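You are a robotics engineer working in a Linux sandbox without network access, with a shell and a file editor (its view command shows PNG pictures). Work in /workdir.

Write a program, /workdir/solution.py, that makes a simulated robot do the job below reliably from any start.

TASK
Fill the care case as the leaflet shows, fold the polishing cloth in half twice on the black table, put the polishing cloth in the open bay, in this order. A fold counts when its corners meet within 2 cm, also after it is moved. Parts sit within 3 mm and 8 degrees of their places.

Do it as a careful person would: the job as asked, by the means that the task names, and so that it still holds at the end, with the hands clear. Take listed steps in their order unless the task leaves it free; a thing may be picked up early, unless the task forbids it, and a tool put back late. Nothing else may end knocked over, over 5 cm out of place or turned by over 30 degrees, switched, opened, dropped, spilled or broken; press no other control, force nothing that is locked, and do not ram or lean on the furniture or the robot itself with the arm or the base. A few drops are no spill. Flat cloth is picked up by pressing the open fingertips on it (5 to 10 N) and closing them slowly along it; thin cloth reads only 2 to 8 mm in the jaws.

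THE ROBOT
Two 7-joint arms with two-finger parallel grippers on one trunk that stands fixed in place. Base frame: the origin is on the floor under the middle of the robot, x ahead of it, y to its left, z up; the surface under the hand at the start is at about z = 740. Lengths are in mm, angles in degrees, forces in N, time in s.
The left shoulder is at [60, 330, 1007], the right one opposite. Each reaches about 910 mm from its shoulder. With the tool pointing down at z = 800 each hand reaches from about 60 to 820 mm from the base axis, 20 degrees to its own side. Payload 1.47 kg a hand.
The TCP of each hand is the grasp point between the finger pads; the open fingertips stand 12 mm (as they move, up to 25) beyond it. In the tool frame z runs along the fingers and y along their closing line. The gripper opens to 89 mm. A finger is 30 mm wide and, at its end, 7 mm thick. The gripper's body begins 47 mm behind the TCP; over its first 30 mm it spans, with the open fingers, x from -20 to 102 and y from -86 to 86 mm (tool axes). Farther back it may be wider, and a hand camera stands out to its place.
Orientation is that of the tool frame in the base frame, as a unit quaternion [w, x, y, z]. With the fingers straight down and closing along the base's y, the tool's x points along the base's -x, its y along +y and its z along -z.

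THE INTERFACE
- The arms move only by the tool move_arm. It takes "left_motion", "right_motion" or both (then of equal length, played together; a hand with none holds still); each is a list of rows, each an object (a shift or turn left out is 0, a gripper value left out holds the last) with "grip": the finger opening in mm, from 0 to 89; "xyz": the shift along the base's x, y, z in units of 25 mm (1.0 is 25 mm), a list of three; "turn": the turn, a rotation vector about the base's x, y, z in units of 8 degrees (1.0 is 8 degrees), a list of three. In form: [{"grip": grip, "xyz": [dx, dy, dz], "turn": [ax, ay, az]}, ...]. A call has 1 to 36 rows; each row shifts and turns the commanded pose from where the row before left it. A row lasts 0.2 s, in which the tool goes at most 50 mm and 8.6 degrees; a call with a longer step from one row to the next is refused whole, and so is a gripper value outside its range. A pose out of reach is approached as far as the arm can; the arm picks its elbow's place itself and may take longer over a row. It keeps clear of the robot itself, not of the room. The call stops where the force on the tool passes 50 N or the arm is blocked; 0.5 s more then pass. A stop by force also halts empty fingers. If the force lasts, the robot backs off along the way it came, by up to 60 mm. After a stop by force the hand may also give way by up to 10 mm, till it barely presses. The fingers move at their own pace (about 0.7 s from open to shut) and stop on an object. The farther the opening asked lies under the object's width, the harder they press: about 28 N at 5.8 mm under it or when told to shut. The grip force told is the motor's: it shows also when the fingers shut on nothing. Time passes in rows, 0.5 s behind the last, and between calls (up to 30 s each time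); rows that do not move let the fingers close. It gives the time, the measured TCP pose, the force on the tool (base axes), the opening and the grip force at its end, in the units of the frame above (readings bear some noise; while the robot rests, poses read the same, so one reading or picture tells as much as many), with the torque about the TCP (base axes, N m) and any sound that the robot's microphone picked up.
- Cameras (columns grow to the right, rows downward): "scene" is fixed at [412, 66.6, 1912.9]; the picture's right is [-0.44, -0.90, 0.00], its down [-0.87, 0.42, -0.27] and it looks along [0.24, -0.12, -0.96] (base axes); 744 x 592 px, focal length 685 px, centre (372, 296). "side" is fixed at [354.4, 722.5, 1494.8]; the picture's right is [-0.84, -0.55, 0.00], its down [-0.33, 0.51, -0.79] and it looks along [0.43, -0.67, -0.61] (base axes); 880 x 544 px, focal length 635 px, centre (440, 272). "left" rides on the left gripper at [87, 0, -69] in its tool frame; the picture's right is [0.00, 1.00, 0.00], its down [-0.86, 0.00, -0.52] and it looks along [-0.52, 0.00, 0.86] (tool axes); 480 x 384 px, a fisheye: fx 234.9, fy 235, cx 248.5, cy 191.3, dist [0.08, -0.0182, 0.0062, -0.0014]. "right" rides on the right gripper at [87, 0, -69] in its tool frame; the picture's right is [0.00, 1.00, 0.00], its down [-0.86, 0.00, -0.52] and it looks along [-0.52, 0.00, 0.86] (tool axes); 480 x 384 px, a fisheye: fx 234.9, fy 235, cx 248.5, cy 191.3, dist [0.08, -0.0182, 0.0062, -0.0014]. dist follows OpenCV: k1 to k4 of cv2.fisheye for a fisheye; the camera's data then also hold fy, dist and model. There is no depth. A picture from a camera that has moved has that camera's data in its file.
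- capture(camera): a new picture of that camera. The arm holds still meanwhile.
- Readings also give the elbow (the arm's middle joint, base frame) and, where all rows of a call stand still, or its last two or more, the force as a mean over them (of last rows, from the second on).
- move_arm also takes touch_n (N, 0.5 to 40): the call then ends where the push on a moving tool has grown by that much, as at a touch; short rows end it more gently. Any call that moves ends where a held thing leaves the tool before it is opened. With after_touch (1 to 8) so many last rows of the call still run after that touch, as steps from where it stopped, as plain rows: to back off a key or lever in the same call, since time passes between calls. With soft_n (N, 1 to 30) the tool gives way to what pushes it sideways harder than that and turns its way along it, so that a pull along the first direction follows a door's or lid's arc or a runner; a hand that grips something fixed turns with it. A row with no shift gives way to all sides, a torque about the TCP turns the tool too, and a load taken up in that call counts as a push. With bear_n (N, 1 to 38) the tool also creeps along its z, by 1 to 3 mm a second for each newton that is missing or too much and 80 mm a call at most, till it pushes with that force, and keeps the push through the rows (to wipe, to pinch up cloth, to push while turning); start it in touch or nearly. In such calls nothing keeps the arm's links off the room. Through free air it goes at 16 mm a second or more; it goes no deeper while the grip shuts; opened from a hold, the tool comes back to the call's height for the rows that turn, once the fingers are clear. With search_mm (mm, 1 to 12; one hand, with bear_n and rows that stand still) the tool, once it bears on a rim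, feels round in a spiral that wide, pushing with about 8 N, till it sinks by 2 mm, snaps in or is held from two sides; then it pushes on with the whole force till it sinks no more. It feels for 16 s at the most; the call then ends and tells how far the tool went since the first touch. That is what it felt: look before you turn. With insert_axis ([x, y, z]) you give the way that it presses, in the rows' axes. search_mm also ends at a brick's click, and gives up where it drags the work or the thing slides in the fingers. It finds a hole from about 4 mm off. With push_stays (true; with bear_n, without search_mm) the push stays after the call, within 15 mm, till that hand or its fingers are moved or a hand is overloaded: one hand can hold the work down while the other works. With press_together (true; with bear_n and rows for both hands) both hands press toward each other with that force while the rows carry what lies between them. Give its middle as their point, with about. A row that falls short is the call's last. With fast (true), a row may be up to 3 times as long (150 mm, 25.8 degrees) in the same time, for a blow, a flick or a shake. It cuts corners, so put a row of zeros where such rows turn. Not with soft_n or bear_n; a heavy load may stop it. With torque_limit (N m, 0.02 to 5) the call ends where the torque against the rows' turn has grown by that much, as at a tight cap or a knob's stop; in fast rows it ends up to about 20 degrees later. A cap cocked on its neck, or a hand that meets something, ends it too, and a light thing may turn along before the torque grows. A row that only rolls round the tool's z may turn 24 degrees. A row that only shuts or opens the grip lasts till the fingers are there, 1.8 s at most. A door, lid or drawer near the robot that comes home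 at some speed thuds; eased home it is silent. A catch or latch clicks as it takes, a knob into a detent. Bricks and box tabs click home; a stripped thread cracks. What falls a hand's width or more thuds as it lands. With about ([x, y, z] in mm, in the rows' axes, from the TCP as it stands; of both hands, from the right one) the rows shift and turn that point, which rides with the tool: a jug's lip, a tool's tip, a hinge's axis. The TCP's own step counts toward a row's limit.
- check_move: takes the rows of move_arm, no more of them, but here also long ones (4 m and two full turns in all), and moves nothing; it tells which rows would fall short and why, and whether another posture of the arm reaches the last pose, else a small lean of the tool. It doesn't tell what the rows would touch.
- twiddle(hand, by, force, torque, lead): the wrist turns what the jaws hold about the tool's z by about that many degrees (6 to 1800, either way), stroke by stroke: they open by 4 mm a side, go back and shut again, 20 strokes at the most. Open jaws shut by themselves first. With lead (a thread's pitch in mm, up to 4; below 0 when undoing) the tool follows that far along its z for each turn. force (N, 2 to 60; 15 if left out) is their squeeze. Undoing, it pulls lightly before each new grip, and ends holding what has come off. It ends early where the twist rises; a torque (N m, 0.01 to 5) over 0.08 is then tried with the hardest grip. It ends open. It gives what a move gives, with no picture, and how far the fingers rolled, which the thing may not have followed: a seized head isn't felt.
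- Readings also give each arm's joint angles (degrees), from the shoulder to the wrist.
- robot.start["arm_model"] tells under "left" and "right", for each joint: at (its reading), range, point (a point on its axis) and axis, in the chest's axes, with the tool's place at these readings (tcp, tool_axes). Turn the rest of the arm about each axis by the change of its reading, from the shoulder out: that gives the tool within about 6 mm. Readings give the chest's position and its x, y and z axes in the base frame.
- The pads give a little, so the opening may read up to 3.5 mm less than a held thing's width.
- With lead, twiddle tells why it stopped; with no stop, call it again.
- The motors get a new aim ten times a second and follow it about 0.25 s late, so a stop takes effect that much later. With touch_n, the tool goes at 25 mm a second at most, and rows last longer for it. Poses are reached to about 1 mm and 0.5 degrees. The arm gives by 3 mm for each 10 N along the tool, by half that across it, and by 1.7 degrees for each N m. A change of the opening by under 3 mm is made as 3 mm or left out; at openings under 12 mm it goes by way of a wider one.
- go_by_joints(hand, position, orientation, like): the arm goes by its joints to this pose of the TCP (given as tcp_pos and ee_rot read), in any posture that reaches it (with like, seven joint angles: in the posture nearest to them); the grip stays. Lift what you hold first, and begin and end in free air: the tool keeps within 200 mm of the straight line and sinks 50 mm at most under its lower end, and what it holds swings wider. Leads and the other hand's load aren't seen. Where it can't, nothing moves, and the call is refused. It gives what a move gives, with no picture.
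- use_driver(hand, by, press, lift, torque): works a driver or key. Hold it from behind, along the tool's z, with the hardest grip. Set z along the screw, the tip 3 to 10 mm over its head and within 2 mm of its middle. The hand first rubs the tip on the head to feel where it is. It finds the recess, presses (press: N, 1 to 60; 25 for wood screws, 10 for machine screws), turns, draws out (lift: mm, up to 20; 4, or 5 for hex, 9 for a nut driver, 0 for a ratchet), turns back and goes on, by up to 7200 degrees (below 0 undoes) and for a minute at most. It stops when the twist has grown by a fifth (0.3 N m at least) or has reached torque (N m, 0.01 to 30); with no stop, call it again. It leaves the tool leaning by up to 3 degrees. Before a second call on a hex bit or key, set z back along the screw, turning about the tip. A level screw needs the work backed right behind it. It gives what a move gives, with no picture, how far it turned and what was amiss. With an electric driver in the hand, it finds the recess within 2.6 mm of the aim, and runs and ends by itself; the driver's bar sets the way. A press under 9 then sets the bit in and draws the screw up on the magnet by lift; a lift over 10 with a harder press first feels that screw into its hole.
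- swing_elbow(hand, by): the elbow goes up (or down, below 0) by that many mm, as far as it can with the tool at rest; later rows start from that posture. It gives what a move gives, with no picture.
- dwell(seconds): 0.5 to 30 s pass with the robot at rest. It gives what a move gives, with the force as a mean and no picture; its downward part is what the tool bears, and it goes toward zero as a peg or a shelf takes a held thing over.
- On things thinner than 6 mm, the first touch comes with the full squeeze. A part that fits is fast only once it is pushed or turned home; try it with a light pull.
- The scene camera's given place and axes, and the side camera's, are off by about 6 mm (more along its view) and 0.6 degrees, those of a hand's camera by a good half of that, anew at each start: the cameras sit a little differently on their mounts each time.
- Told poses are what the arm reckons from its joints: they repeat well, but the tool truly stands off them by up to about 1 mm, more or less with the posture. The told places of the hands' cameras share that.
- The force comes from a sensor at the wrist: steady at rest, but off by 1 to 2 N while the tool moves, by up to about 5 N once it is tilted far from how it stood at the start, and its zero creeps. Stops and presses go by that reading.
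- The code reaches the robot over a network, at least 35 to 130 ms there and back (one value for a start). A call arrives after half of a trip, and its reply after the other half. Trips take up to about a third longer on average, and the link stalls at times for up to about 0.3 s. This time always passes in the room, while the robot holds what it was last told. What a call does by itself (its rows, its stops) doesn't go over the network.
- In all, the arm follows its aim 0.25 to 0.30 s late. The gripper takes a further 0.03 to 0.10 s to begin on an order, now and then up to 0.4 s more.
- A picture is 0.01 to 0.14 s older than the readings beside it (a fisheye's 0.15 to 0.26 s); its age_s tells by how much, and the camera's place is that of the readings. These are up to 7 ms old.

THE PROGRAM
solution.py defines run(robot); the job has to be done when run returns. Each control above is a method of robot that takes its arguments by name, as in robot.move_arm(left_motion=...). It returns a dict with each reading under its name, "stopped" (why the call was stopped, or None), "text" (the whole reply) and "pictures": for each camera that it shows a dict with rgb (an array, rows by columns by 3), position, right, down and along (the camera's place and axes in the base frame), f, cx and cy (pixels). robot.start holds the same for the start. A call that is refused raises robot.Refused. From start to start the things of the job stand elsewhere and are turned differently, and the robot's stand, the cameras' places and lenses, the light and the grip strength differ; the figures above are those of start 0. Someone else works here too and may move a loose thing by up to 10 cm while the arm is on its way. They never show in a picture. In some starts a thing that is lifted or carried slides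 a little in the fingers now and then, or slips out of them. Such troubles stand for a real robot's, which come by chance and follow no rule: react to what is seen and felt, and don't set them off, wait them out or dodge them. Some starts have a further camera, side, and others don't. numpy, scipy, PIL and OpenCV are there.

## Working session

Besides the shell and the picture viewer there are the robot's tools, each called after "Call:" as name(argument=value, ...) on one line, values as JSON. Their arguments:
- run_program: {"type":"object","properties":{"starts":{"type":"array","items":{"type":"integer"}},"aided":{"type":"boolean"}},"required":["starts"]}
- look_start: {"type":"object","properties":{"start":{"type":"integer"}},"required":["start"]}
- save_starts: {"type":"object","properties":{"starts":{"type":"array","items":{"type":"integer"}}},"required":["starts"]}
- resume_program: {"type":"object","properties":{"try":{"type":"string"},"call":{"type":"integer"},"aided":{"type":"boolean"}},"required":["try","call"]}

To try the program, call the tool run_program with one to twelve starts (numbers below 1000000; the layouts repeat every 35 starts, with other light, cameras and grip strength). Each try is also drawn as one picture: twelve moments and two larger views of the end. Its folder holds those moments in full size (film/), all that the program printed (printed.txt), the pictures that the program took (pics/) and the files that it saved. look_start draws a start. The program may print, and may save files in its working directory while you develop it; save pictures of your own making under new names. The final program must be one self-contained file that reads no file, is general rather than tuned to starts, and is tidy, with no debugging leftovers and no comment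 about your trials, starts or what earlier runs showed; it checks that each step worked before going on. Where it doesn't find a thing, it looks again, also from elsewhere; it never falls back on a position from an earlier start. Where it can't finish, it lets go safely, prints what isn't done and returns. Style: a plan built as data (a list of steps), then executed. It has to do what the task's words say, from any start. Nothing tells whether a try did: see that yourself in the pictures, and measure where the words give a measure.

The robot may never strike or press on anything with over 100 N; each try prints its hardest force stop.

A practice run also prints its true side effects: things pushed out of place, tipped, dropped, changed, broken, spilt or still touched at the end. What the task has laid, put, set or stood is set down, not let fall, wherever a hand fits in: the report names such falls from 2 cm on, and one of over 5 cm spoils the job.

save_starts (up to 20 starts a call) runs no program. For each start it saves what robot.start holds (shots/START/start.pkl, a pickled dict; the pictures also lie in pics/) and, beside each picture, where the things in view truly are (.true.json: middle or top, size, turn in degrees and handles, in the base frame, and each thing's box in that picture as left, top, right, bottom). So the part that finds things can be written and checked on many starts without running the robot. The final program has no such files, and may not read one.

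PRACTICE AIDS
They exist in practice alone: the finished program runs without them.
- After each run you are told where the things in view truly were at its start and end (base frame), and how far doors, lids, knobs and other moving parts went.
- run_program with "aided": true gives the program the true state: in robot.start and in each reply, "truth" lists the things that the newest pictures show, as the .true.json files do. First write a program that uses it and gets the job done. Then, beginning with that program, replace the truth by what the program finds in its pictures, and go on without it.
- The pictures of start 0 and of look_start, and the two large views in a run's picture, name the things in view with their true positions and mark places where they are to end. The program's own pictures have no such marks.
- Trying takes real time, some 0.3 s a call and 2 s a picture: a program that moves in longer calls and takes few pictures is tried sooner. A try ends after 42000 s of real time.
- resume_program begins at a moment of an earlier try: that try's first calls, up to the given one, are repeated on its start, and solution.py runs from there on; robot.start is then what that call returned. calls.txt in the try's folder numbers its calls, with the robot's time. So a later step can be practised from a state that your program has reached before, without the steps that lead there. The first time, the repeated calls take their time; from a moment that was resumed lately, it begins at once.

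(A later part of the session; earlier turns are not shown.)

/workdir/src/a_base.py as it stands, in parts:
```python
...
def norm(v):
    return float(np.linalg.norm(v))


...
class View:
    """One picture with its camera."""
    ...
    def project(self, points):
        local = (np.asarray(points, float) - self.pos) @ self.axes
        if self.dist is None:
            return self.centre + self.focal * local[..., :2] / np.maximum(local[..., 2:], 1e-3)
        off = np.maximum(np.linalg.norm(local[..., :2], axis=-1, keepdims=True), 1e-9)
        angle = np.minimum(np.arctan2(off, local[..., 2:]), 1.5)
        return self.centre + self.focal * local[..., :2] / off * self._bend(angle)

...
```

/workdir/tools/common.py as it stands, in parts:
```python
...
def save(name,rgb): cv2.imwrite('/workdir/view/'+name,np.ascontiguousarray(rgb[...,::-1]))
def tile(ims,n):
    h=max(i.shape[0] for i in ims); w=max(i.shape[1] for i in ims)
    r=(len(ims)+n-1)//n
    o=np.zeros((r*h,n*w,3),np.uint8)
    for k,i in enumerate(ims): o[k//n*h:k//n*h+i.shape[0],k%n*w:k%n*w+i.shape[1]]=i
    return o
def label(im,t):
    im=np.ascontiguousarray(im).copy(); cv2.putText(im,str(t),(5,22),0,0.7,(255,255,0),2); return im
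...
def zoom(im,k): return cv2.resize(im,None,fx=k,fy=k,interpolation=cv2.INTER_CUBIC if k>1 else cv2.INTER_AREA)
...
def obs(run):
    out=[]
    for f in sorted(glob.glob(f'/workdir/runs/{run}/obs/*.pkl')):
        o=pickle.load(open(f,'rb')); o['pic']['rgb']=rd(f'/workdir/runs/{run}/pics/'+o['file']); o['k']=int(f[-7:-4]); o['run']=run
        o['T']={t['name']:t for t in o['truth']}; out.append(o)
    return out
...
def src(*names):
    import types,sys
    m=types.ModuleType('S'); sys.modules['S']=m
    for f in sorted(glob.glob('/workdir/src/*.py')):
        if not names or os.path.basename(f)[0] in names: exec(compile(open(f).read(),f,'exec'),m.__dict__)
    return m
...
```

```bash
cd /workdir; cat exp/lib.py exp/e9.py; cat tools/common.py; cat tools/mock.py | head -120; ls view | head -50; ls runs | tail -30
```

```text
import time, sys, os, pickle, traceback, json
LOG=open('log.txt','w'); T0=time.time()
START=int(os.getcwd().split('start')[-1].split('_')[0]) if 'start' in os.getcwd() else 0
def log(*a): print(*a,file=LOG,flush=True)
def r0(a,n=0): return np.round(np.asarray(a,float),n).astype(int if n==0 else float).tolist()
_Body=Body
class Body(_Body):
    k=0
    def T(s,name): return [t for t in s.truth if t['name']==name][0]
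    def __init__(s,robot):
        if 'arm_model' not in robot.start:
            robot.start['arm_model']={h:{'point':[np.array([60.,SIDE[h]*330,0])]} for h in HANDS}
        super().__init__(robot); s.truth=robot.start.get('truth',[]); s.verbose=True
    def note(s,r):
        if 'truth' in r: s.truth=list({t['name']:t for t in s.truth+r['truth']}.values())
    def corners(s): return np.array(s.T('polishing cloth')['own_corners'])
    def cl(s):
        try: t=s.T('polishing cloth'); return f"{r0(t['own_corners'])} {t['lies_open']}"
        except Exception: return ''
    def send(s,rows,**kw):
        st=super().send(rows,**kw); n=s.now; s.note(n)
        extra=[l for l in n['text'].split('\n') if not l.startswith(('left_','right_','time','chest')) and 'allow a turn' not in l]
        who=[f.name for f in traceback.extract_stack()[:-1] if f.name not in('move','set_grip')][-1]
        log(f"  [{n['time']:.1f} r{time.time()-T0:.0f}] {who}",*[f"{h[0]} {r0(n[h+'_tcp_pos'],1)} y{s.measured(h).yaw:.0f} l{norm(s.measured(h).lean):.0f} F{n[h+'_force']} g{n[h+'_finger_gap']} J{r0(n[h+'_joint angles'])}".replace(', ',',') for h in rows],' '.join(extra)[:170],s.cl() if s.verbose else '')
        return st
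    def look(s,camera,tag=''):
        r=s.robot.capture(camera=camera); s.note(r); s.k+=1
        p=r['pictures'][camera]
        tag=tag or traceback.extract_stack()[-2].name
        os.makedirs('obs',exist_ok=True)
        pickle.dump(dict(pic={k:v for k,v in p.items() if k!='rgb'},file=sorted(f for f in os.listdir('pics') if f.endswith(camera+'.png'))[-1],cam=camera,tag=tag,truth=s.truth,now={k:v for k,v in s.now.items() if k not in('pictures','truth','text','arm_model')},mount=s.mount.get(camera)),open(f'obs/{s.k:03d}.pkl','wb'))
        log(f'  pic {s.k} {camera} {tag}')
        v=View(p)
        return v.remounted(s.mount[camera]) if camera in HANDS else v
def yaw_for(B,h,xy,close_dir,prefer=None):
    if prefer is None: prefer=B.outward(h,xy)
    return prefer+wrap(bearing(close_dir)+90-prefer,180)
def home(h): return Pose(np.array([400.,SIDE[h]*450,960.]),SIDE[h]*20)
PARTS={'groove wash bottle':(34,98),'stylus drops vial':(22,60),'bubble level':(42,32),'singles adapter':(38,38),'tip putty pot':(28,40),'groove brush':(26,38)}
def clear_parts(B,ylim=400):
    tb=B.T('black table')['top']; h='left'; lim=ylim
    spots=[np.array([tb[0]-325+k*70,tb[1]+y]) for y in (600,520) for k in range(4)]
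    for n,(d,ht) in list(PARTS.items())*2:
        try: t=B.T(n)
        except IndexError: continue
        if t['centre'][1]>lim or t['centre'][2]<740: continue
        if t.get('tilt',0)>20: ht=30
        yaw=yaw_for(B,h,t['centre'],across(heading(t['yaw']))) if 'brush' in n else B.outward(h,t['centre'])
        g=B.reaching(h,at(t['centre'],740+max(ht-45,8)),yaw,d)
        try:
            B.move({h:[B.reaching(h,g.tip()+[0,0,110],yaw),g]},speed=240,grip=d+25); B.set_grip(h,[d-6])
            free=[p for p in spots if all(norm(p-u['centre'][:2])>62 for u in B.truth if u['name'] in PARTS)]
            q=replace(g,pos=at(free[0],g.pos[2]+2))
            B.move({h:[B.reaching(h,g.tip()+[0,0,110],yaw),q.at_height(880),q]},speed=240)
        except Trouble as e: log('clear',n,e)
        B.set_grip(h,[d+20]); B.move({h:B.reaching(h,at(B.aim[h].pos,880),B.aim[h].yaw)},speed=240); B.look('scene','cleared')
def run(robot):
    B=Body(robot)
    try: experiment(B)
    except Exception: log(traceback.format_exc())
def spread_(B):
    c=B.corners(); return r0([norm(c[i]-c[j]) for i,j in ((0,1),(1,2),(2,3),(3,0),(0,2),(1,3))])
def which(B,k):
    if k is None: return None
    d=np.linalg.norm(B.corners()[:,:2]-k.xy,axis=1); return f"c{d.argmin()}/{d.min():.0f}/s{k.score:.2f}"
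def wrapm(cls,name,after):
    f=getattr(cls,name)
    def g(s,*a,**k):
        r=f(s,*a,**k); after(s,r,*a); return r
    g.__name__=name; setattr(cls,name,g)
wrapm(Cloth,'choose_corners',lambda s,r:log('CHOSE',which(s.body,r[0]),which(s.body,r[1])))
wrapm(Cloth,'find_second',lambda s,r,*a:log('SECOND',which(s.body,r)))
wrapm(Cloth,'pinch',lambda s,r,p,*a:log('PINCH',[(s.body.gap(h),round(p[h].yaw),round(norm(p[h].lean))) for h in p]))
wrapm(Cloth,'hang_and_lay',lambda s,r,t:log('LAY',s.smoothings[0],r0(norm(s.held_at[0]-s.held_at[1])),r0(list(t.values()))))
wrapm(Cloth,'smooth',lambda s,r,t:log('SMOOTH'))
wrapm(Cloth,'survey',lambda s,r,*a:log('SEEN',r0(r.sides),round(r.cover,2),'true',spread_(s.body),s.body.T('polishing cloth')['lies_open']))
STARTS=[1,4,5,7,6,8,12,20,13,16,17,0]
def attempt(C,f):
    try: f(); return True
    except Trouble as e: log('TROUBLE',e); C.let_go(); return False
def experiment(B):
    global CORNER_YAWS,OVER_EDGE,BACK_UP
    k=STARTS.index(START)
    if k%2: CORNER_YAWS=[(0,90.),(0,-90.),(1,70.),(1,-70.),(1,110.),(1,-110.),(4,0.),(4,180.)]; BACK_UP=True
    OVER_EDGE=(k//2+k)%2==0
    log('VAR along' if k%2 else 'VAR across','edge' if OVER_EDGE else 'shallow')
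    W=Bench.__new__(Bench); W.body=B; W.things={}
    W.find_case(); c=B.T('care case'); log('CASE',r0(W.room.case.xy-c['centre'][:2],1),r0(wrap(W.room.case.yaw-c['yaw']),1),'near',r0(W.room.near-B.T('black table')['top'][0]+355),r0(B.mount['right'],2))
    B.park(); B.look('scene'); B.verbose=False; clear_parts(B,Cloth(W).middle[1]+250); B.verbose=True
    C=Cloth(W)
    for i in range(9):
        if C.lies_flat(): break
        attempt(C,C.open_out)
    else: log('NOT FLAT'); return
    log('FLAT after',i)
    if not attempt(C,C.fold): return
    log('HALVED',C.lies_halved()); attempt(C,C.turn); log('TURNED',C.lies_lengthwise())
    if not attempt(C,C.fold): return
    log('QUARTERED',C.lies_quartered())
    attempt(C,C.stow); log('INBAY',C.lies_in_bay()); B.park(); B.look('side','end')
import pickle, json, glob, os, numpy as np, cv2
def load(s): return pickle.load(open(f'/workdir/shots/{s}/start.pkl','rb'))
def truth(s):
    out={}
    for f in sorted(glob.glob(f'/workdir/shots/{s}/pics/*.true.json')):
        for t in json.load(open(f))['things']: out.setdefault(t['name'],t)
    return out
def save(name,rgb): cv2.imwrite('/workdir/view/'+name,np.ascontiguousarray(rgb[...,::-1]))
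def tile(ims,n):
    h=max(i.shape[0] for i in ims); w=max(i.shape[1] for i in ims)
    r=(len(ims)+n-1)//n
    o=np.zeros((r*h,n*w,3),np.uint8)
    for k,i in enumerate(ims): o[k//n*h:k//n*h+i.shape[0],k%n*w:k%n*w+i.shape[1]]=i
    return o
def label(im,t):
    im=np.ascontiguousarray(im).copy(); cv2.putText(im,str(t),(5,22),0,0.7,(255,255,0),2); return im
def pics(run,pat='*'):
    return sorted(f for f in glob.glob(f'/workdir/runs/{run}/pics/{pat}.png'))
def rd(f): return cv2.imread(f)[...,::-1].copy()
def pic(f):
    p=json.load(open(f[:-4]+'.json')); p['rgb']=rd(f); return p
def zoom(im,k): return cv2.resize(im,None,fx=k,fy=k,interpolation=cv2.INTER_CUBIC if k>1 else cv2.INTER_AREA)
def nm(f): return os.path.basename(f)[:-4]
def obs(run):
    out=[]
    for f in sorted(glob.glob(f'/workdir/runs/{run}/obs/*.pkl')):
        o=pickle.load(open(f,'rb')); o['pic']['rgb']=rd(f'/workdir/runs/{run}/pics/'+o['file']); o['k']=int(f[-7:-4]); o['run']=run
        o['T']={t['name']:t for t in o['truth']}; out.append(o)
    return out
def runs(n): return sorted((os.path.basename(p) for p in glob.glob(f'/workdir/runs/{n:03d}_*')),key=lambda r:int(r.split('start')[1].split('_')[0]))
def src(*names):
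    import types,sys
    m=types.ModuleType('S'); sys.modules['S']=m
    for f in sorted(glob.glob('/workdir/src/*.py')):
        if not names or os.path.basename(f)[0] in names: exec(compile(open(f).read(),f,'exec'),m.__dict__)
    return m
def top(S,o,half=220,cell=1.0,z=743,centre=None,mark=True,gamma=.8):
    v=S.View(o['pic']); c=o['T'].get('polishing cloth')
    if o.get('mount') is not None: v=v.remounted(o['mount'])
    g=S.Grid(centre if centre is not None else c['centre'],half,cell)
    im=v.sample(S.at(g.xy,z)); im=((im/255.)**gamma*255).astype(np.uint8)
    if mark and c:
        for i,p in enumerate(c['own_corners']):
            u=g.pixel(v.on_level(v.project(p),z)).astype(int); cv2.circle(im,tuple(u.tolist()),4,(0,255,255),1); cv2.putText(im,str(i),tuple((u+5).tolist()),0,.4,(0,255,255))
    return label(im,f"{o['run'].split('start')[1]}:{o['k']} {o['tag']}")
import sys; sys.path.insert(0,'/workdir/tools')
from common import *
import traceback, json
from scipy.spatial.transform import Rotation as R
A=np.array
class Mock:
    class Refused(Exception): pass
    def __init__(s,S,n):
        s.S=S; s.start=load(n); s.now={k:v for k,v in s.start.items() if k!='pictures'}; s.T=truth(n); s.poly=None; s.bench=None; s.warn={}; s.t=0; s.held=2.5; s.but=()
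        s.p={h:A(s.now[h+'_tcp_pos'],float) for h in S.HANDS}; s.r={h:R.from_quat(np.roll(s.now[h+'_ee_rot'],-1)) for h in S.HANDS}; s.yaw=None
    def w(s,what,v):
        who=[f.name for f in traceback.extract_stack() if 'src/' in f.filename and f.name not in('move','_play','send','<genexpr>','carry','carry_both','press','rise','approach','rub','set_grip')][-1]
        k=(what,who); s.warn[k]=max(s.warn.get(k,-1e9),round(float(v)))
    def move_arm(s,left_motion=None,right_motion=None,**o):
        S=s.S; rows={h:m for h,m in zip(S.HANDS,(left_motion,right_motion)) if m}; n=len(next(iter(rows.values()))); assert 1<=n<=36 and all(len(m)==n for m in rows.values()),n
        stopped=None; B=s.bench.body
        if s.yaw is None: s.yaw={h:B.aim[h].yaw for h in S.HANDS}
        for i in range(n):
            for h,m in rows.items():
                d=A(m[i].get('xyz',[0,0,0]))*25; t=A(m[i].get('turn',[0,0,0]))*8; k=3 if o.get('fast') else 1
                if np.linalg.norm(d)>50*k or np.linalg.norm(t)>8.6*k: s.w('ROW too long',max(np.linalg.norm(d),np.linalg.norm(t)))
                s.p[h]=s.p[h]+d; s.r[h]=R.from_rotvec(t,degrees=True)*s.r[h]
                if 'grip' in m[i]: assert 0<=m[i]['grip']<=89; s.now[h+"_finger_gap"]=max(m[i]["grip"],s.held*("bear_n" in o and m[0]["grip"]>20))
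            P={h:S.Pose.of(s.p[h],s.r[h],s.yaw[h]) for h in S.HANDS}; s.yaw={h:P[h].yaw for h in P}
            for h in rows:
                st=B.stretch(h,P[h]); g=s.now[h+'_finger_gap']
                if st>640 or st<200: s.w(h+' stretch',st)
                if abs(P[h].yaw-B.outward(h,P[h].pos))>170: s.w(h+' roll',abs(P[h].yaw-B.outward(h,P[h].pos)))
                if s.bench.room and s.bench.clearance(P[h],g,s.but)<0: s.w(h+' hits',-s.bench.clearance(P[h],g,s.but)); os.environ.get('V') and print('hit',h,P[h].pos.round(),round(P[h].yaw),P[h].lean.round())
                if P[h].tip(g)[2]<736: s.w(h+' low',740-P[h].tip(g)[2])
            if not B.apart(P,s.now['left_finger_gap']): s.w('close',1); os.environ.get('V') and print('close',[(P[h].pos.round(),round(P[h].yaw),P[h].lean.round()) for h in P])
            s.t+=.2
            if 'touch_n' in o and s.touch(P): stopped='as much as was asked'; break
        s.t+=.6
        for h in S.HANDS: s.now[h+'_tcp_pos']=s.p[h].tolist(); s.now[h+'_ee_rot']=np.roll(s.r[h].as_quat(),1).tolist()
        return {**s.now,'stopped':stopped,'text':'','time':s.t}
    def go_by_joints(s,**k): raise s.Refused()
    def touch(s,P): return np.linalg.norm(P['left'].tip()-P['right'].tip())>258
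    def capture(s,camera):
        p=dict(s.start['pictures'][camera]); S=s.S
        if camera!='scene':
            M=s.r[camera].as_matrix(); p.update(position=s.p[camera]+M@[87,0,-69],right=M@[0,1,0],down=M@[-.857,0,-.515],along=M@[-.515,0,.857])
        v=S.View(p); H,W=v.rgb.shape[:2]; im=np.zeros((H,W,3),np.uint8)+A([54,49,42],np.uint8)
        ring=np.concatenate([np.linspace(a,b,30) for a,b in zip(s.poly,np.roll(s.poly,-1,0))])
        cv2.fillPoly(im,[(v.project(S.at(ring,743))*16).astype(np.int32)],(190,100,45),cv2.LINE_AA,4); p['rgb']=im
        return {'pictures':{camera:p}}
def bench(S,n):
    M=Mock(S,n); W=S.Bench(M); M.bench=W; T=M.T; tb=T['black table']['top']; c=T['care case']
    W.room=None; room=S.find_room(S.View(M.start['pictures']['scene'])); room.near=tb[0]-355; room.case=S.Frame(A(c['centre'][:2]),c['yaw'])
    W.things['case']=S.rim_points(room.case); W.room=room
    return M,W
a.png
all.txt
sc0.png
sc12.png
sc18.png
sc24.png
sc30.png
sc6.png
012_start39
012_start4
012_start6
012_start71
012_start8
013_start136
014_start1
014_start12
014_start13
014_start16
014_start17
014_start22
014_start29
014_start4
014_start5
014_start6
014_start7
014_start8
015_start0
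015_start1
015_start12
015_start13
015_start16
015_start17
015_start20
015_start4
015_start5
015_start6
015_start7
015_start8
```

```bash
cd /workdir; cat exp/e8.py 2>/dev/null | head -120; ls exp; for s in 1 4 6 22; do echo == $s; grep -v "^  " runs/014_start$s/log.txt | cut -c1-200; done
```

```text
STARTS=[1,4,22,6,8,13,16,5,7,12,17,29]
def experiment(B):
    k=STARTS.index(START); lean=[0,15][k%2]
    B.move({h:home(h) for h in HANDS},speed=240); B.look('scene')
    B.verbose=False; clear_parts(B,380); B.verbose=True
    survey(B,'left',sq_centre(B),'heap')
    corner_pinch(B,'left',2,0)
    c=B.corners()
    B.move({'left':B.reaching('left',at(c[3][:2]+[150,170],820),B.aim['left'].yaw+45)})
    survey(B,'right',c[3],'second',900)
    corner_pinch(B,'right',3,-20)
    hang_lay(B,1); flat(B)
    survey(B,'left',sq_centre(B),'laid')
    for i in range(2):
        smooth_far(B)
        if B.T('polishing cloth')['lies_open']>=.99: break
    go_home(B); B.look('scene','smooth')
    log('VAR',lean)
    near,far=fold_1(B,76,10,lean)
    x0,Y=place(B)
    survey(B,'left',sq_centre(B),'fold1',940)
    turn_cloth(B,near,far,max(x0+175,480),Y-40)
    fold_2b(B,near,far,78,10,lean)
    survey(B,'left',sq_centre(B),'fold2',900)
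    cds=[heading(90),heading(0)]
    f=[10,10,16][k%3]
    carry2(B,'left',sq_centre(B),cds[k//2%2],88,f,[20,0])
    to_bay(B,cds[1-k//2%2],88,f)
cl.py
cl2.py
cl3.py
cl4.py
cl5.py
cl6.py
e1.py
e2.py
e3.py
e4.py
e5.py
e6.py
e7.py
e8.py
e9.py
lib.py
== 1
STRETCH 253.60000000000002 {'left': np.float64(91.6152960064097), 'right': np.float64(12.085646327642422)}
LAID [[446, -141, 741], [426, 153, 744], [722, 183, 741], [705, -97, 741]] 0.93
SIDES [263, 295, 298, 281] [426, 375]
SMOOTH [292, 315, 293, 287, 434, 405] [[458, -127, 741], [438, 164, 744], [752, 192, 741], [744, -101, 741]] 0.98
SMOOTH [292, 314, 294, 301, 434, 415] [[470, -106, 741], [467, 186, 744], [781, 197, 741], [771, -97, 741]] 0.99
VAR 0
PINCH1 76 10 [(2.9, [122, 125]), (2.4, [123, 119])]
HANG [2.9, 2.4] [126, 125, 126, 121] [284, 25, 291, 9, 298, 277]
FOLD1 [[12, 5, 3], [2, 7, 5]] 759.0
TURNED [294, 12, 291, 7, 297, 288] [[426, -76, 741], [719, -57, 741], [723, -68, 744], [432, -77, 745]] 0.5
PINCH2 78 10 [3.6, 4.0] [117, 119, -127, -116]
HANG [3.6, 4.0] [134, 121, 119, 114] [28, 14, 30, 20, 35, 25]
FOLD2 [5, 15, 23, 22, 14, 19] [[592, -60, 741], [588, -59, 743], [590, -74, 741], [570, -63, 741]] 0.26 768.0
HELD 88 10 11.2 [-53, -49, -47, -61] [7, 9, 32, 24, 15, 25]
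CARRY [18, 36, 51, 23, 47, 16] [[605, -12, 741], [592, -25, 741], [603, -59, 741], [582, -13, 741]] 0.21 780.0
Traceback (most recent call last):
<run_path>.Trouble: the right arm fell short of its aim

== 4
clear bubble level stopped in row 9 (left hand): the held thing left the tool; the commanded pose is now the measured one
clear bubble level stopped in row 7 (left hand): the force on the tool passed its limit at 58 N (the readings are from after the stop); the commanded pose is now the measured one
STRETCH 256.6 {'left': np.float64(95.16271922446634), 'right': np.float64(12.65073326912605)}
LAID [[332, -147, 741], [323, 147, 743], [622, 164, 742], [626, -123, 741]] 0.96
SIDES [295, 294, 299, 287] [425, 406]
SMOOTH [293, 315, 298, 313, 436, 426] [[346, -139, 741], [338, 154, 743], [652, 172, 742], [659, -126, 743]] 1.0
VAR 15
PINCH1 76 10 [(2.8, [123, 115]), (2.4, [123, 123])]
HANG [2.8, 2.4] [128, 124, 126, 126] [290, 22, 296, 4, 299, 287]
FOLD1 [[8, 4, 2], [1, 2, 4]] 756.0
TURNED [295, 10, 294, 3, 296, 293] [[336, -94, 742], [630, -68, 741], [632, -78, 743], [338, -94, 744]] 0.5
PINCH2 78 10 [4.1, 5.6] [117, 118, -118, -116]
HANG [4.1, 5.6] [120, 121, 120, 117] [26, 10, 34, 14, 32, 25]
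FOLD2 [7, 6, 25, 12, 13, 19] [[532, -72, 741], [536, -77, 743], [538, -83, 744], [525, -62, 741]] 0.26 769.0
HELD 88 10 5.2 [-54, -54, -55, -52] [6, 3, 21, 14, 9, 19]
CARRY [9, 43, 60, 15, 52, 21] [[545, -27, 741], [547, -36, 741], [555, -78, 741], [530, -24, 741]] 0.22 776.0
HELD 88 10 6.0 [-55, -49, -47, -50] [22, 10, 48, 18, 31, 39]
BAY [38, 4, 63, 34, 41, 61] [[649, -512, 749], [629, -544, 749], [626, -546, 750], [632, -483, 749]] 0.23 781.0
== 6
STRETCH 246.7 {'left': np.float64(18.726612296160198), 'right': np.float64(22.777441704526467)}
LAID [[400, -164, 743], [389, 130, 741], [666, 135, 741], [647, -149, 741]] 0.89
SIDES [247, 294, 277, 285] [400, 380]
SMOOTH [293, 282, 292, 267, 416, 386] [[419, -165, 743], [415, 128, 741], [697, 144, 741], [685, -148, 741]] 0.9
SMOOTH [292, 280, 288, 282, 417, 390] [[440, -153, 743], [444, 139, 741], [724, 152, 741], [721, -136, 741]] 0.89
VAR 15
PINCH1 76 10 [(2.4, [121, 93]), (2.4, [123, 108])]
HANG [2.4, 2.4] [130, 124, 126, 125] [292, 14, 293, 12, 303, 282]
FOLD1 [[6, 10, 1], [-1, 11, 3]] 751.0
TURNED [292, 11, 293, 10, 302, 283] [[378, -97, 741], [669, -70, 742], [679, -75, 743], [387, -93, 744]] 0.51
PINCH2 78 10 [3.6, 6.8] [114, 118, -115, -103]
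HANG [3.6, 6.8] [116, 115, 119, 100] [37, 13, 37, 18, 33, 36]
FOLD2 [12, 7, 35, 26, 11, 31] [[535, -89, 741], [541, -80, 745], [544, -86, 747], [510, -82, 741]] 0.26 767.0
Traceback (most recent call last):
<run_path>.Trouble: the left arm fell short of its aim

== 22
STRETCH 257.9 {'left': np.float64(95.02870874296232), 'right': np.float64(12.296077020602382)}
LAID [[333, -151, 741], [327, 144, 743], [625, 158, 742], [618, -130, 741]] 0.96
SIDES [286, 295, 298, 288] [425, 400]
SMOOTH [294, 315, 296, 310, 435, 425] [[346, -140, 741], [342, 154, 743], [657, 164, 742], [656, -132, 744]] 1.0
VAR 0
PINCH1 76 10 [(3.6, [124, 124]), (2.8, [122, 123])]
HANG [3.6, 2.8] [127, 125, 126, 125] [291, 15, 294, 4, 298, 287]
FOLD1 [[10, 6, 2], [4, 5, 4]] 756.0
TURNED [294, 13, 293, 7, 297, 290] [[335, -91, 742], [628, -71, 741], [632, -83, 743], [339, -95, 746]] 0.5
PINCH2 78 10 [3.6, 3.9] [117, 120, -127, -116]
HANG [3.6, 3.9] [130, 118, 117, 113] [36, 14, 39, 19, 50, 25]
FOLD2 [21, 10, 18, 23, 29, 9] [[532, -45, 741], [522, -64, 741], [525, -73, 743], [514, -59, 741]] 0.27 770.0
Traceback (most recent call last):
<run_path>.Trouble: the left arm fell short of its aim
```

```bash
cd /workdir; for s in 4 6 12; do echo == $s; awk '/^FLAT/{p=1} p' runs/015_start$s/log.txt | sed -E 's/ J\[[^]]*\]//g; s/ r[0-9]+\]/]/' | grep -v "pic " | cut -c1-330 | awk '/TURNED/{p=1} p' | head -16; done; head -5 runs/015_start4/calls.txt | cut -c1-200
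```

```text
== 4
TURNED False
  [328.3] _play l [494.7,84.6,781.5] y82 l0 F[0.3,0.0,-0.3] g77.6 r [476.4,-38.4,781.9] y-98 l3 F[0.2,-0.4,0.0] g77.6  [[320, -24, 742], [324, -26, 741], [634, -64, 741], [625, -60, 748]] 0.48
  [329.4] _play l [495.1,84.7,761.2] y82 l0 F[0.3,0.0,0.0] g77.6 r [475.8,-38.8,761.2] y-98 l3 F[0.7,-0.1,-0.3] g77.6  [[320, -24, 742], [324, -26, 741], [634, -64, 741], [625, -60, 748]] 0.48
  [339.6] _play l [497.6,82.8,767.5] y82 l1 F[1.1,-0.4,10.3] g6.4 r [478.0,-36.0,767.6] y-98 l3 F[-0.5,-0.6,10.9] g12.5  [[351, -28, 742], [353, -31, 741], [610, -58, 741], [599, -54, 748]] 0.39
  [341.1] _play l [494.1,84.3,781.9] y82 l0 F[0.1,-2.0,-0.4] g4.1 r [475.4,-38.7,783.0] y-98 l3 F[0.8,1.7,-0.7] g12.0  [[350, -27, 742], [352, -29, 741], [611, -56, 741], [600, -52, 747]] 0.4
PINCH [(4.1, 82, 0), (12.0, -98, 3)]
  [343.3] _play l [495.1,84.3,914.2] y82 l0 F[0.3,-1.3,-0.3] g4.1 r [475.3,-38.7,915.6] y-98 l3 F[0.7,1.0,-1.0] g12.0  [[470, -45, 766], [471, -41, 760], [489, -38, 749], [489, -42, 768]] 0.08
  [346.2] _play l [328.8,82.7,916.8] y90 l0 F[0.4,-1.7,-0.4] g4.1 r [328.1,-42.9,916.6] y-90 l3 F[0.5,1.4,-0.3] g12.0  [[322, -48, 766], [322, -44, 760], [338, -38, 749], [339, -42, 768]] 0.07
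  [349.4] _play l [544.2,82.8,776.9] y90 l0 F[-0.8,-0.6,3.1] g4.8 r [542.6,-43.0,776.1] y-90 l3 F[0.0,0.2,-0.2] g12.0  [[416, -50, 743], [413, -47, 742], [410, -36, 741], [429, -44, 741]] 0.23
  [350.5] fold l [544.1,82.5,775.8] y90 l0 F[0.4,0.0,-0.4] g25.6 r [542.7,-43.2,776.0] y-90 l3 F[-0.1,-0.2,-0.3] g26.0  [[416, -49, 743], [413, -47, 742], [410, -36, 741], [429, -43, 741]] 0.24
  [352.5] _play l [598.9,82.9,843.9] y90 l0 F[0.5,0.1,-0.5] g25.6 r [598.3,-43.2,844.2] y-90 l3 F[0.4,-0.1,-0.2] g26.0  [[416, -49, 743], [413, -47, 742], [410, -36, 741], [429, -43, 741]] 0.27
  [354.0] _play l [598.4,82.7,924.1] y90 l0 F[0.6,0.0,-0.3] g25.6  [[416, -49, 743], [413, -47, 742], [410, -36, 741], [429, -43, 741]] 0.27
  [357.4] _play l [330.2,571.5,979.7] y30 l0 F[0.5,0.1,-0.3] g25.6  [[416, -49, 743], [413, -47, 742], [410, -36, 741], [429, -43, 741]] 0.27
  [358.9] _play r [598.6,-43.2,903.8] y-90 l3 F[0.3,-0.3,-0.1] g26.0  [[416, -49, 743], [413, -47, 742], [410, -36, 741], [429, -43, 741]] 0.27
  [363.5] _play r [450.5,-21.2,959.4] y38 l15 F[0.2,-0.1,0.0] g88.8  [[416, -49, 743], [413, -47, 742], [410, -36, 741], [429, -43, 741]] 0.27
SEEN [139, 147, 152, 147] 0.25 true [4, 11, 20, 14, 14, 17] 0.27
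== 6
TURNED False
  [281.8] _play l [538.8,84.6,783.4] y87 l3 F[-0.1,0.1,0.2] g72.1 r [530.0,-39.6,782.6] y-93 l0 F[0.0,0.1,0.2] g72.8  [[384, -42, 753], [679, -57, 743], [682, -47, 742], [392, -34, 750]] 0.48
  [282.8] _play l [538.7,84.4,762.3] y87 l3 F[0.2,0.3,0.6] g72.4 r [530.2,-39.7,762.5] y-94 l0 F[0.3,0.5,0.3] g72.8  [[382, -42, 752], [679, -49, 742], [681, -41, 742], [391, -35, 749]] 0.47
  [292.9] _play l [540.3,82.7,767.9] y87 l3 F[0.2,-0.4,8.8] g7.7 r [530.8,-37.9,767.7] y-93 l1 F[-2.0,-0.4,9.3] g3.6  [[411, -40, 751], [647, -47, 742], [665, -30, 743], [415, -31, 747]] 0.37
  [294.8] _play l [538.3,84.0,783.4] y87 l3 F[0.1,0.1,-0.1] g3.6 r [529.9,-40.1,781.5] y-94 l0 F[0.1,-0.1,0.0] g3.6  [[412, -42, 752], [647, -42, 742], [664, -24, 742], [416, -33, 748]] 0.37
PINCH [(3.6, 86, 3), (3.6, -94, 0)]
  [296.9] _play l [538.3,84.6,906.0] y87 l3 F[0.2,0.3,-0.2] g3.6 r [529.6,-39.5,904.1] y-94 l0 F[0.0,0.2,0.0] g3.6  [[513, -58, 762], [560, -39, 767], [548, -7, 746], [545, -45, 765]] 0.08
  [300.3] _play l [305.3,83.3,906.5] y90 l3 F[0.2,0.2,-0.1] g3.6 r [304.6,-42.0,907.5] y-90 l0 F[0.3,0.0,-0.1] g3.6  [[290, -63, 766], [333, -42, 771], [334, -7, 751], [318, -50, 768]] 0.09
  [304.8] _play l [595.7,83.0,778.3] y90 l3 F[-1.6,-0.1,5.0] g4.4 r [594.4,-41.8,776.9] y-90 l0 F[-0.1,0.6,0.4] g3.6  [[478, -61, 750], [501, -49, 741], [471, -18, 741], [482, -54, 747]] 0.23
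  [306.8] fold l [596.8,82.8,779.2] y90 l3 F[0.1,0.2,0.1] g26.0 r [594.8,-41.3,777.0] y-90 l0 F[0.0,-0.1,0.1] g25.7  [[478, -58, 749], [501, -48, 741], [473, -16, 741], [483, -53, 747]] 0.24
  [308.8] _play l [650.2,83.5,844.5] y90 l3 F[0.0,0.3,-0.1] g26.0 r [649.4,-41.6,844.8] y-90 l0 F[0.1,0.0,0.1] g25.7  [[504, -72, 746], [502, -48, 741], [474, -17, 741], [493, -55, 748]] 0.29
  [310.2] _play l [650.6,83.8,924.5] y90 l3 F[0.3,0.3,-0.1] g26.0  [[504, -72, 746], [502, -48, 741], [474, -17, 741], [493, -55, 748]] 0.29
  [313.8] _play l [330.4,570.2,979.7] y30 l0 F[0.0,0.2,0.2] g26.0  [[504, -72, 746], [502, -48, 741], [474, -17, 741], [493, -55, 748]] 0.29
  [315.3] _play r [650.0,-42.0,904.9] y-90 l0 F[0.1,0.0,-0.2] g25.7  [[504, -72, 746], [502, -48, 741], [474, -17, 741], [493, -55, 748]] 0.29
  [319.9] _play r [500.6,-18.1,959.2] y35 l15 F[0.2,0.2,0.3] g88.7  [[504, -72, 746], [502, -48, 741], [474, -17, 741], [493, -55, 748]] 0.29
SEEN [160, 154, 142, 156] 0.27 true [25, 42, 43, 20, 63, 13] 0.29
== 12
TURNED True
  [419.7] _play l [550.1,77.7,782.6] y80 l0 F[-0.2,0.4,-0.2] g77.5 r [528.4,-44.0,783.5] y-101 l3 F[-0.4,-0.1,0.1] g78.0  [[373, -35, 747], [377, -29, 745], [686, -68, 741], [680, -73, 741]] 0.49
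  [420.8] _play l [549.4,78.6,761.4] y80 l0 F[0.1,-0.1,-0.9] g77.5 r [527.9,-44.1,762.7] y-100 l3 F[-0.5,-0.3,0.1] g78.0  [[374, -34, 747], [377, -29, 745], [686, -67, 741], [682, -71, 742]] 0.49
  [431.2] _play l [552.5,75.6,766.8] y80 l1 F[0.7,-1.1,8.1] g3.6 r [529.1,-41.5,767.3] y-101 l3 F[-2.2,0.6,9.5] g8.0  [[410, -35, 747], [412, -22, 743], [663, -57, 741], [655, -61, 742]] 0.39
  [432.6] _play l [549.3,78.1,780.8] y80 l0 F[-0.1,-0.6,-0.5] g3.6 r [527.3,-43.9,782.5] y-100 l3 F[-0.2,0.9,-0.1] g4.0  [[405, -31, 746], [409, -19, 743], [661, -53, 741], [652, -58, 742]] 0.38
PINCH [(3.6, 80, 0), (4.0, -100, 3)]
  [434.9] _play l [549.8,77.7,913.1] y80 l0 F[-0.5,-0.1,-0.9] g3.6 r [527.7,-43.8,915.4] y-100 l3 F[-0.4,0.5,0.0] g4.0  [[515, -60, 766], [522, -44, 763], [543, -28, 747], [540, -41, 766]] 0.09
  [437.8] _play l [381.9,81.6,916.3] y90 l0 F[-0.4,-1.6,-0.8] g3.6 r [380.7,-43.6,917.0] y-90 l3 F[-0.3,1.2,0.0] g4.0  [[369, -58, 767], [373, -41, 764], [394, -22, 749], [394, -36, 767]] 0.08
  [441.0] _play l [597.1,81.7,776.1] y90 l0 F[-0.2,-1.0,0.4] g3.6 r [597.3,-43.4,778.0] y-90 l3 F[-1.7,1.0,3.6] g4.0  [[472, -58, 743], [472, -43, 741], [465, -23, 741], [484, -36, 741]] 0.23
  [442.9] fold l [597.0,82.1,776.2] y90 l0 F[0.1,0.3,-0.5] g25.6 r [597.5,-43.3,779.4] y-90 l3 F[-0.6,-0.2,0.0] g26.0  [[473, -60, 743], [474, -45, 742], [466, -24, 741], [486, -37, 741]] 0.24
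  [445.0] _play l [651.5,81.9,843.9] y90 l0 F[-0.5,-0.3,-1.0] g25.6 r [651.1,-43.9,844.2] y-90 l3 F[-0.5,0.0,0.0] g26.0  [[475, -59, 746], [475, -44, 744], [467, -24, 741], [486, -37, 741]] 0.27
  [446.4] _play l [651.6,81.9,924.2] y90 l0 F[-0.3,0.1,-0.6] g25.6  [[475, -59, 746], [475, -44, 744], [467, -24, 741], [486, -37, 741]] 0.27
  [450.3] _play l [330.5,569.9,979.3] y30 l0 F[0.1,0.1,-0.7] g25.6  [[475, -59, 746], [475, -44, 744], [467, -24, 741], [486, -37, 741]] 0.27
  [451.7] _play r [650.8,-43.3,904.8] y-90 l3 F[-0.5,-0.1,0.1] g26.0  [[475, -59, 746], [475, -44, 744], [467, -24, 741], [486, -37, 741]] 0.27
  [456.2] _play r [502.5,-17.9,959.0] y35 l15 F[-0.4,-0.2,-0.1] g88.4  [[475, -59, 746], [475, -44, 744], [467, -24, 741], [486, -37, 741]] 0.27
SEEN [141, 144, 154, 165] 0.26 true [15, 22, 23, 25, 36, 13] 0.27
1 6.5 s move_arm
2 6.6 s capture
3 9.0 s move_arm
4 9.1 s capture
5 13.0 s move_arm
```

```bash
cd /workdir; cp solution.py exp/sol015.py; cat > solution.py <<'EOF'
import time
def run(robot):
    t=time.time(); print('begin',time.strftime('%H:%M:%S'))
    for i in range(3): robot.dwell(seconds=4)
    print('end',time.strftime('%H:%M:%S'), list(robot.start.keys())[:30])
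EOF
cat exp/cl6.py | head -90
```

```text
def place(B):
    tb=B.T('black table')['top']; c=B.T('care case')
    ym=c['centre'][1]+abs(np.sin(np.radians(c['yaw'])))*108+abs(np.cos(np.radians(c['yaw'])))*166
    return tb[0]-355, max(ym+190,30)
def unpinch(B,hs,g,f=5):
    B.send({h:[{}]*4+grip_rows(np.linspace(6,g,8))+[{}] for h in hs},bear_n=f)
    for h in hs: B.aim[h]=B.measured(h)
def lay2(B,tips,yaws,d,hang,start,drop,lean,tag):
    def both(s,z,l=0): return {h:leaned(B,h,at(tips[h]+d*(s+start),740+z),yaws[h],-d*l) for h in tips}
    B.move(path(both(-start,hang+25),both(-15,hang+25)),speed=120,rest=2)
    log('HANG',[B.gap(h) for h in tips],r0(740+hang+25-B.corners()[:,2]),spread(B))
    B.move(path(both(0,hang),both(80,55,lean/2),both(125,20,lean),both(drop,12,lean)),speed=120)
    B.set_grip(list(tips),[26])
    B.move(path(both(drop+18,22,lean),both(drop+48,24,lean),both(drop+55,80,0)),speed=120)
    go_home(B,list(tips)); B.look('scene','fold'+tag)
def fold_1(B,g,f,lean):
    near,far=order(B); c=B.corners()[:,:2]
    v=unit(c[near['left']]-c[near['right']]); u=-across(v)
    L=max(norm(c[far[h]]-c[near[h]]) for h in HANDS); L=315 if norm(c[near['left']]-c[near['right']])<304 else 295
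    Ps={h:pinch_pose(B,h,c[near[h]]+unit(c[far[h]]-c[near[h]])*(L/2)-SIDE[h]*v*16,u,g,SIDE[h]*80) for h in HANDS}
    B.move({h:[over(B,h,P,70),P.raised(25)] for h,P in Ps.items()},grip=g,speed=240)
    for h in HANDS: B.look(h,'hover1')
    press_close(B,Ps,g,f)
    e=B.corners()[:,:2]
    log('PINCH1',g,f,[(B.gap(h),r0([(Ps[h].pos[:2]-e[near[h]])@u,(e[far[h]]-Ps[h].pos[:2])@u])) for h in HANDS])
    x0=B.T('black table')['top'][0]-355
    lay2(B,{h:Ps[h].tip(g)[:2] for h in HANDS},{h:Ps[h].yaw for h in HANDS},-u,135,(Ps['left'].pos[0]+Ps['right'].pos[0])/2-max(x0+230,560),165,lean,'1')
    e=B.corners()
    log('FOLD1',[r0(e[far[h]]-e[near[h]]) for h in HANDS],B.T('polishing cloth')['top_z'])
    return near,far
def press_close(B,Ps,g,f,n=10):
    B.move({h:P.raised(3) for h,P in Ps.items()},speed=50,pressing=True,grip=g)
    B.send({h:[{}]*5+grip_rows(np.linspace(g,0,n+1))+[{},{}] for h in Ps},bear_n=f)
    try: B.move({h:P.raised(20) for h,P in Ps.items()},speed=50,rest=2)
    except Trouble as e: log('LIFT',e)
def survey(B,h,xy,tag,z=1000):
    yaw=B.outward(h,xy)
    B.move({h:B.reaching(h,at(np.asarray(xy[:2])+heading(yaw)*20,z),yaw)},speed=240,grip=89); B.look(h,tag)
def to_bay(B,cd,g,f):
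    h='right'; m=sq_centre(B); bay=B.T('open bay')
    P=pinch_pose(B,h,m,cd,g,0)
    B.move({h:[over(B,h,P,70),P.raised(25)]},grip=g,speed=240)
    B.move({h:P.raised(8)},speed=50,pressing=True)
    B.send({h:[{}]*5+grip_rows(np.linspace(g,0,13))+[{},{}]},bear_n=f); B.aim[h]=B.measured(h)
    Z=Pose.by_tip(P.tip(g),P.yaw,P.lean)
    B.move({h:[Z.raised(25),Z.raised(150)]},speed=100,rest=2); B.look('side','hang4')
    log('HELD',g,f,B.gap(h),r0(B.corners()[:,2]-890),spread(B))
    yaw=P.yaw+wrap(bay['yaw']-P.yaw,90)
    Q=B.reaching(h,bay['top'],yaw)
    B.move({h:[B.reaching(h,Q.tip()+[0,0,150],yaw),Q.raised(60),Q.raised(8)]},speed=120,pressing=True)
    B.send({h:[{}]*5+grip_rows(np.linspace(6,g,15))+[{}]},bear_n=6); B.aim[h]=B.measured(h)
    B.move({h:over(B,h,B.aim[h],120)},speed=150); B.look(h,'bay')
    go_home(B,[h]); B.look('side','bay')
    log('BAY',spread(B),B.cl(),B.T('polishing cloth')['top_z'])
def sq_centre(B): return np.array(B.T('polishing cloth')['centre'][:2])
```

Call:
resume_program(try="015_start4", call=3, aided=true)

```text
start 4: the program ran to its end; ended at 23 s after 3 calls; force stops 0; side effects: none; picture: runs/016_start4/film.png
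truly, at the start (base frame, mm): care case middle [553.0, -411.0, 760.0], turned 54.0 degrees; groove wash bottle middle [396.0, 152.0, 789.0], turned 54.0 degrees; stylus drops vial middle [419.0, 318.0, 770.0], turned -127.0 degrees; bubble level middle [356.0, -14.0, 756.0], turned 114.0 degrees; singles adapter middle [640.0, 108.0, 759.0], turned -142.0 degrees; tip putty pot middle [377.0, 381.0, 760.0], turned 174.0 degrees; groove brush middle [574.0, 203.0, 759.0], turned -36.0 degrees; polishing cloth middle [500.0, 5.0, 756.0], its own corners [[479.0, 116.0, 741.0], [499.0, 19.0, 741.0], [604.0, -102.0, 741.0], [392.0, -45.0, 741.0]], 30% lying open; black table top [650.0, -70.0, 740.0], turned -90.0 degrees; open bay top [603.0, -447.0, 748.0], turned 54.0 degrees
truly, at the end (base frame, mm): care case middle [553.0, -411.0, 760.0], turned 54.0 degrees; groove wash bottle middle [396.0, 152.0, 789.0], turned 54.0 degrees; stylus drops vial middle [419.0, 318.0, 770.0], turned -127.0 degrees; bubble level middle [356.0, -14.0, 756.0], turned 114.0 degrees; singles adapter middle [640.0, 108.0, 759.0], turned -142.0 degrees; tip putty pot middle [377.0, 381.0, 760.0], turned 174.0 degrees; groove brush middle [574.0, 203.0, 759.0], turned -36.0 degrees; polishing cloth middle [500.0, 5.0, 756.0], its own corners [[479.0, 116.0, 741.0], [499.0, 19.0, 741.0], [604.0, -102.0, 741.0], [392.0, -45.0, 741.0]], 30% lying open; black table top [650.0, -70.0, 740.0], turned -90.0 degrees; open bay top [603.0, -447.0, 748.0], turned 54.0 degrees
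begin 12:46:34
end 12:47:03 ['stopped', 'text', 'time', 'left_tcp_pos', 'left_ee_rot', 'left_force', 'left_wrist_torque', 'left_finger_gap', 'left_finger_force', 'left_joint angles', 'left_elbow', 'right_tcp_pos', 'right_ee_rot', 'right_force', 'right_wrist_torque', 'right_finger_gap', 'right_finger_force', 'right_joint angles', 'right_elbow', "right joints allow a turn about the tool's z of", 'chest position', 'chest axes', 'truth', 'pictures', 'arm_model']
```

Call:
resume_program(try="015_start6", call=3, aided=true)

```text
start 6: the program ran to its end; ended at 23 s after 3 calls; force stops 0; side effects: none; picture: runs/017_start6/film.png
truly, at the start (base frame, mm): care case middle [561.0, -441.0, 760.0], turned -163.0 degrees; groove wash bottle middle [439.0, 283.0, 789.0], turned -110.0 degrees; stylus drops vial middle [728.0, 19.0, 770.0], turned 132.0 degrees; bubble level middle [391.0, 193.0, 756.0], turned 0.0 degrees; singles adapter middle [631.0, 353.0, 759.0], turned -158.0 degrees; tip putty pot middle [408.0, 89.0, 760.0], turned -75.0 degrees; groove brush middle [641.0, 201.0, 759.0], turned -72.0 degrees; polishing cloth middle [547.0, -52.0, 757.0], its own corners [[515.0, 60.0, 741.0], [537.0, -28.0, 741.0], [657.0, -147.0, 741.0], [467.0, -79.0, 741.0]], 26% lying open; black table top [700.0, -70.0, 740.0], turned -90.0 degrees; open bay top [543.0, -383.0, 748.0], turned -163.0 degrees
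truly, at the end (base frame, mm): care case middle [561.0, -441.0, 760.0], turned -163.0 degrees; groove wash bottle middle [439.0, 283.0, 789.0], turned -110.0 degrees; stylus drops vial middle [728.0, 19.0, 770.0], turned 132.0 degrees; bubble level middle [391.0, 193.0, 756.0], turned 0.0 degrees; singles adapter middle [631.0, 353.0, 759.0], turned -158.0 degrees; tip putty pot middle [408.0, 89.0, 760.0], turned -75.0 degrees; groove brush middle [641.0, 201.0, 759.0], turned -72.0 degrees; polishing cloth middle [547.0, -52.0, 757.0], its own corners [[515.0, 60.0, 741.0], [537.0, -28.0, 741.0], [657.0, -147.0, 741.0], [467.0, -79.0, 741.0]], 26% lying open; black table top [700.0, -70.0, 740.0], turned -90.0 degrees; open bay top [543.0, -383.0, 748.0], turned -163.0 degrees
begin 12:48:26
end 12:49:03 ['stopped', 'text', 'time', 'left_tcp_pos', 'left_ee_rot', 'left_force', 'left_wrist_torque', 'left_finger_gap', 'left_finger_force', 'left_joint angles', 'left_elbow', 'right_tcp_pos', 'right_ee_rot', 'right_force', 'right_wrist_torque', 'right_finger_gap', 'right_finger_force', 'right_joint angles', 'right_elbow', "right joints allow a turn about the tool's z of", 'chest position', 'chest axes', 'truth', 'pictures', 'arm_model']
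```

```bash
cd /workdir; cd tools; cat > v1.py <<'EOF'
from common import *
S=src('a','b','c')
ims=[]
for run in ['005_start0','005_start15','005_start9']:
    for o in obs(run):
        if o['tag'] in o['T'] and o['cam']!='scene':
            t=o['T'][o['tag']]; v=S.View(o['pic']); u=v.project(np.array(t['centre'])).astype(int)
            im=np.pad(o['pic']['rgb'],((100,100),(100,100),(0,0)))[u[1]+100-60:u[1]+100+60,u[0]+100-60:u[0]+100+60]
            ims.append(label(zoom(im,2),f"{np.linalg.norm(v.pos-t['centre']):.0f}"))
print(len(ims)); save('a.png',tile(ims[:36],6))
o=obs('005_start0'); print([(x['tag'],x['cam']) for x in o]); print(json.dumps(o[-1]['truth'],default=str)[:2500])
EOF
python v1.py; grep -h "left the tool" ../runs/*/log.txt | grep -c clear
```

```text
36
[('experiment', 'scene'), ('case', 'right'), ('case', 'right'), ('case', 'right'), ('case', 'right'), ('case', 'right'), ('groove wash bottle', 'left'), ('groove wash bottle', 'left'), ('stylus drops vial', 'left'), ('stylus drops vial', 'left'), ('bubble level', 'left'), ('bubble level', 'left'), ('singles adapter', 'left'), ('singles adapter', 'left'), ('tip putty pot', 'left'), ('tip putty pot', 'left'), ('groove brush', 'left'), ('groove brush', 'left'), ('gripper', 'right'), ('gripper', 'right'), ('gripper', 'right'), ('gripper', 'right')]
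[{"name": "care case", "centre": [758.0, -396.0, 760.0], "size": [216.0, 332.0, 40.0], "yaw": 158.0, "tilt": 0, "foot_top_z": [740.0, 780.0]}, {"name": "groove wash bottle", "centre": [469.0, 211.0, 789.0], "size": [34.0, 34.0, 98.0], "yaw": 116.0, "tilt": 0, "foot_top_z": [740.0, 838.0]}, {"name": "stylus drops vial", "centre": [594.0, 289.0, 770.0], "size": [22.0, 22.0, 60.0], "yaw": -48.0, "tilt": 0, "foot_top_z": [740.0, 800.0]}, {"name": "bubble level", "centre": [817.0, 415.0, 756.0], "size": [42.0, 42.0, 32.0], "yaw": 175.0, "tilt": 0, "foot_top_z": [740.0, 772.0]}, {"name": "singles adapter", "centre": [726.0, 257.0, 759.0], "size": [38.0, 38.0, 38.0], "yaw": -72.0, "tilt": 0, "foot_top_z": [740.0, 778.0]}, {"name": "tip putty pot", "centre": [594.0, 40.0, 760.0], "size": [28.0, 28.0, 40.0], "yaw": -169.0, "tilt": 0, "foot_top_z": [740.0, 780.0]}, {"name": "groove brush", "centre": [570.0, 207.0, 759.0], "size": [80.0, 26.0, 38.0], "yaw": 5.0, "tilt": 0, "foot_top_z": [740.0, 778.0]}, {"name": "polishing cloth", "centre": [684.0, 67.0, 761.0], "corners": [[824.0, 16.0, 746.0], [621.0, 167.0, 766.0], [610.0, 63.0, 743.0], [750.0, -39.0, 752.0]], "top_z": 798.0, "own_corners": [[615.0, 151.0, 741.0], [677.0, 60.0, 741.0], [824.0, 16.0, 746.0], [610.0, 63.0, 743.0]], "lies_open": 0.24}, {"name": "black table", "top": [800.0, -70.0, 740.0], "size": [1290.0, 710.0], "yaw": -90.0}, {"name": "open bay", "top": [781.0, -339.0, 748.0], "size": [200.0, 194.0], "yaw": 158.0}, {"name": "care kit leaflet", "centre": [1005.0, 32.0, 873.0], "size": [420.0, 193.0, 265.0], "yaw": -91.0, "tilt": 0, "foot_top_z": [740.0, 1005.0]}]
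43
```

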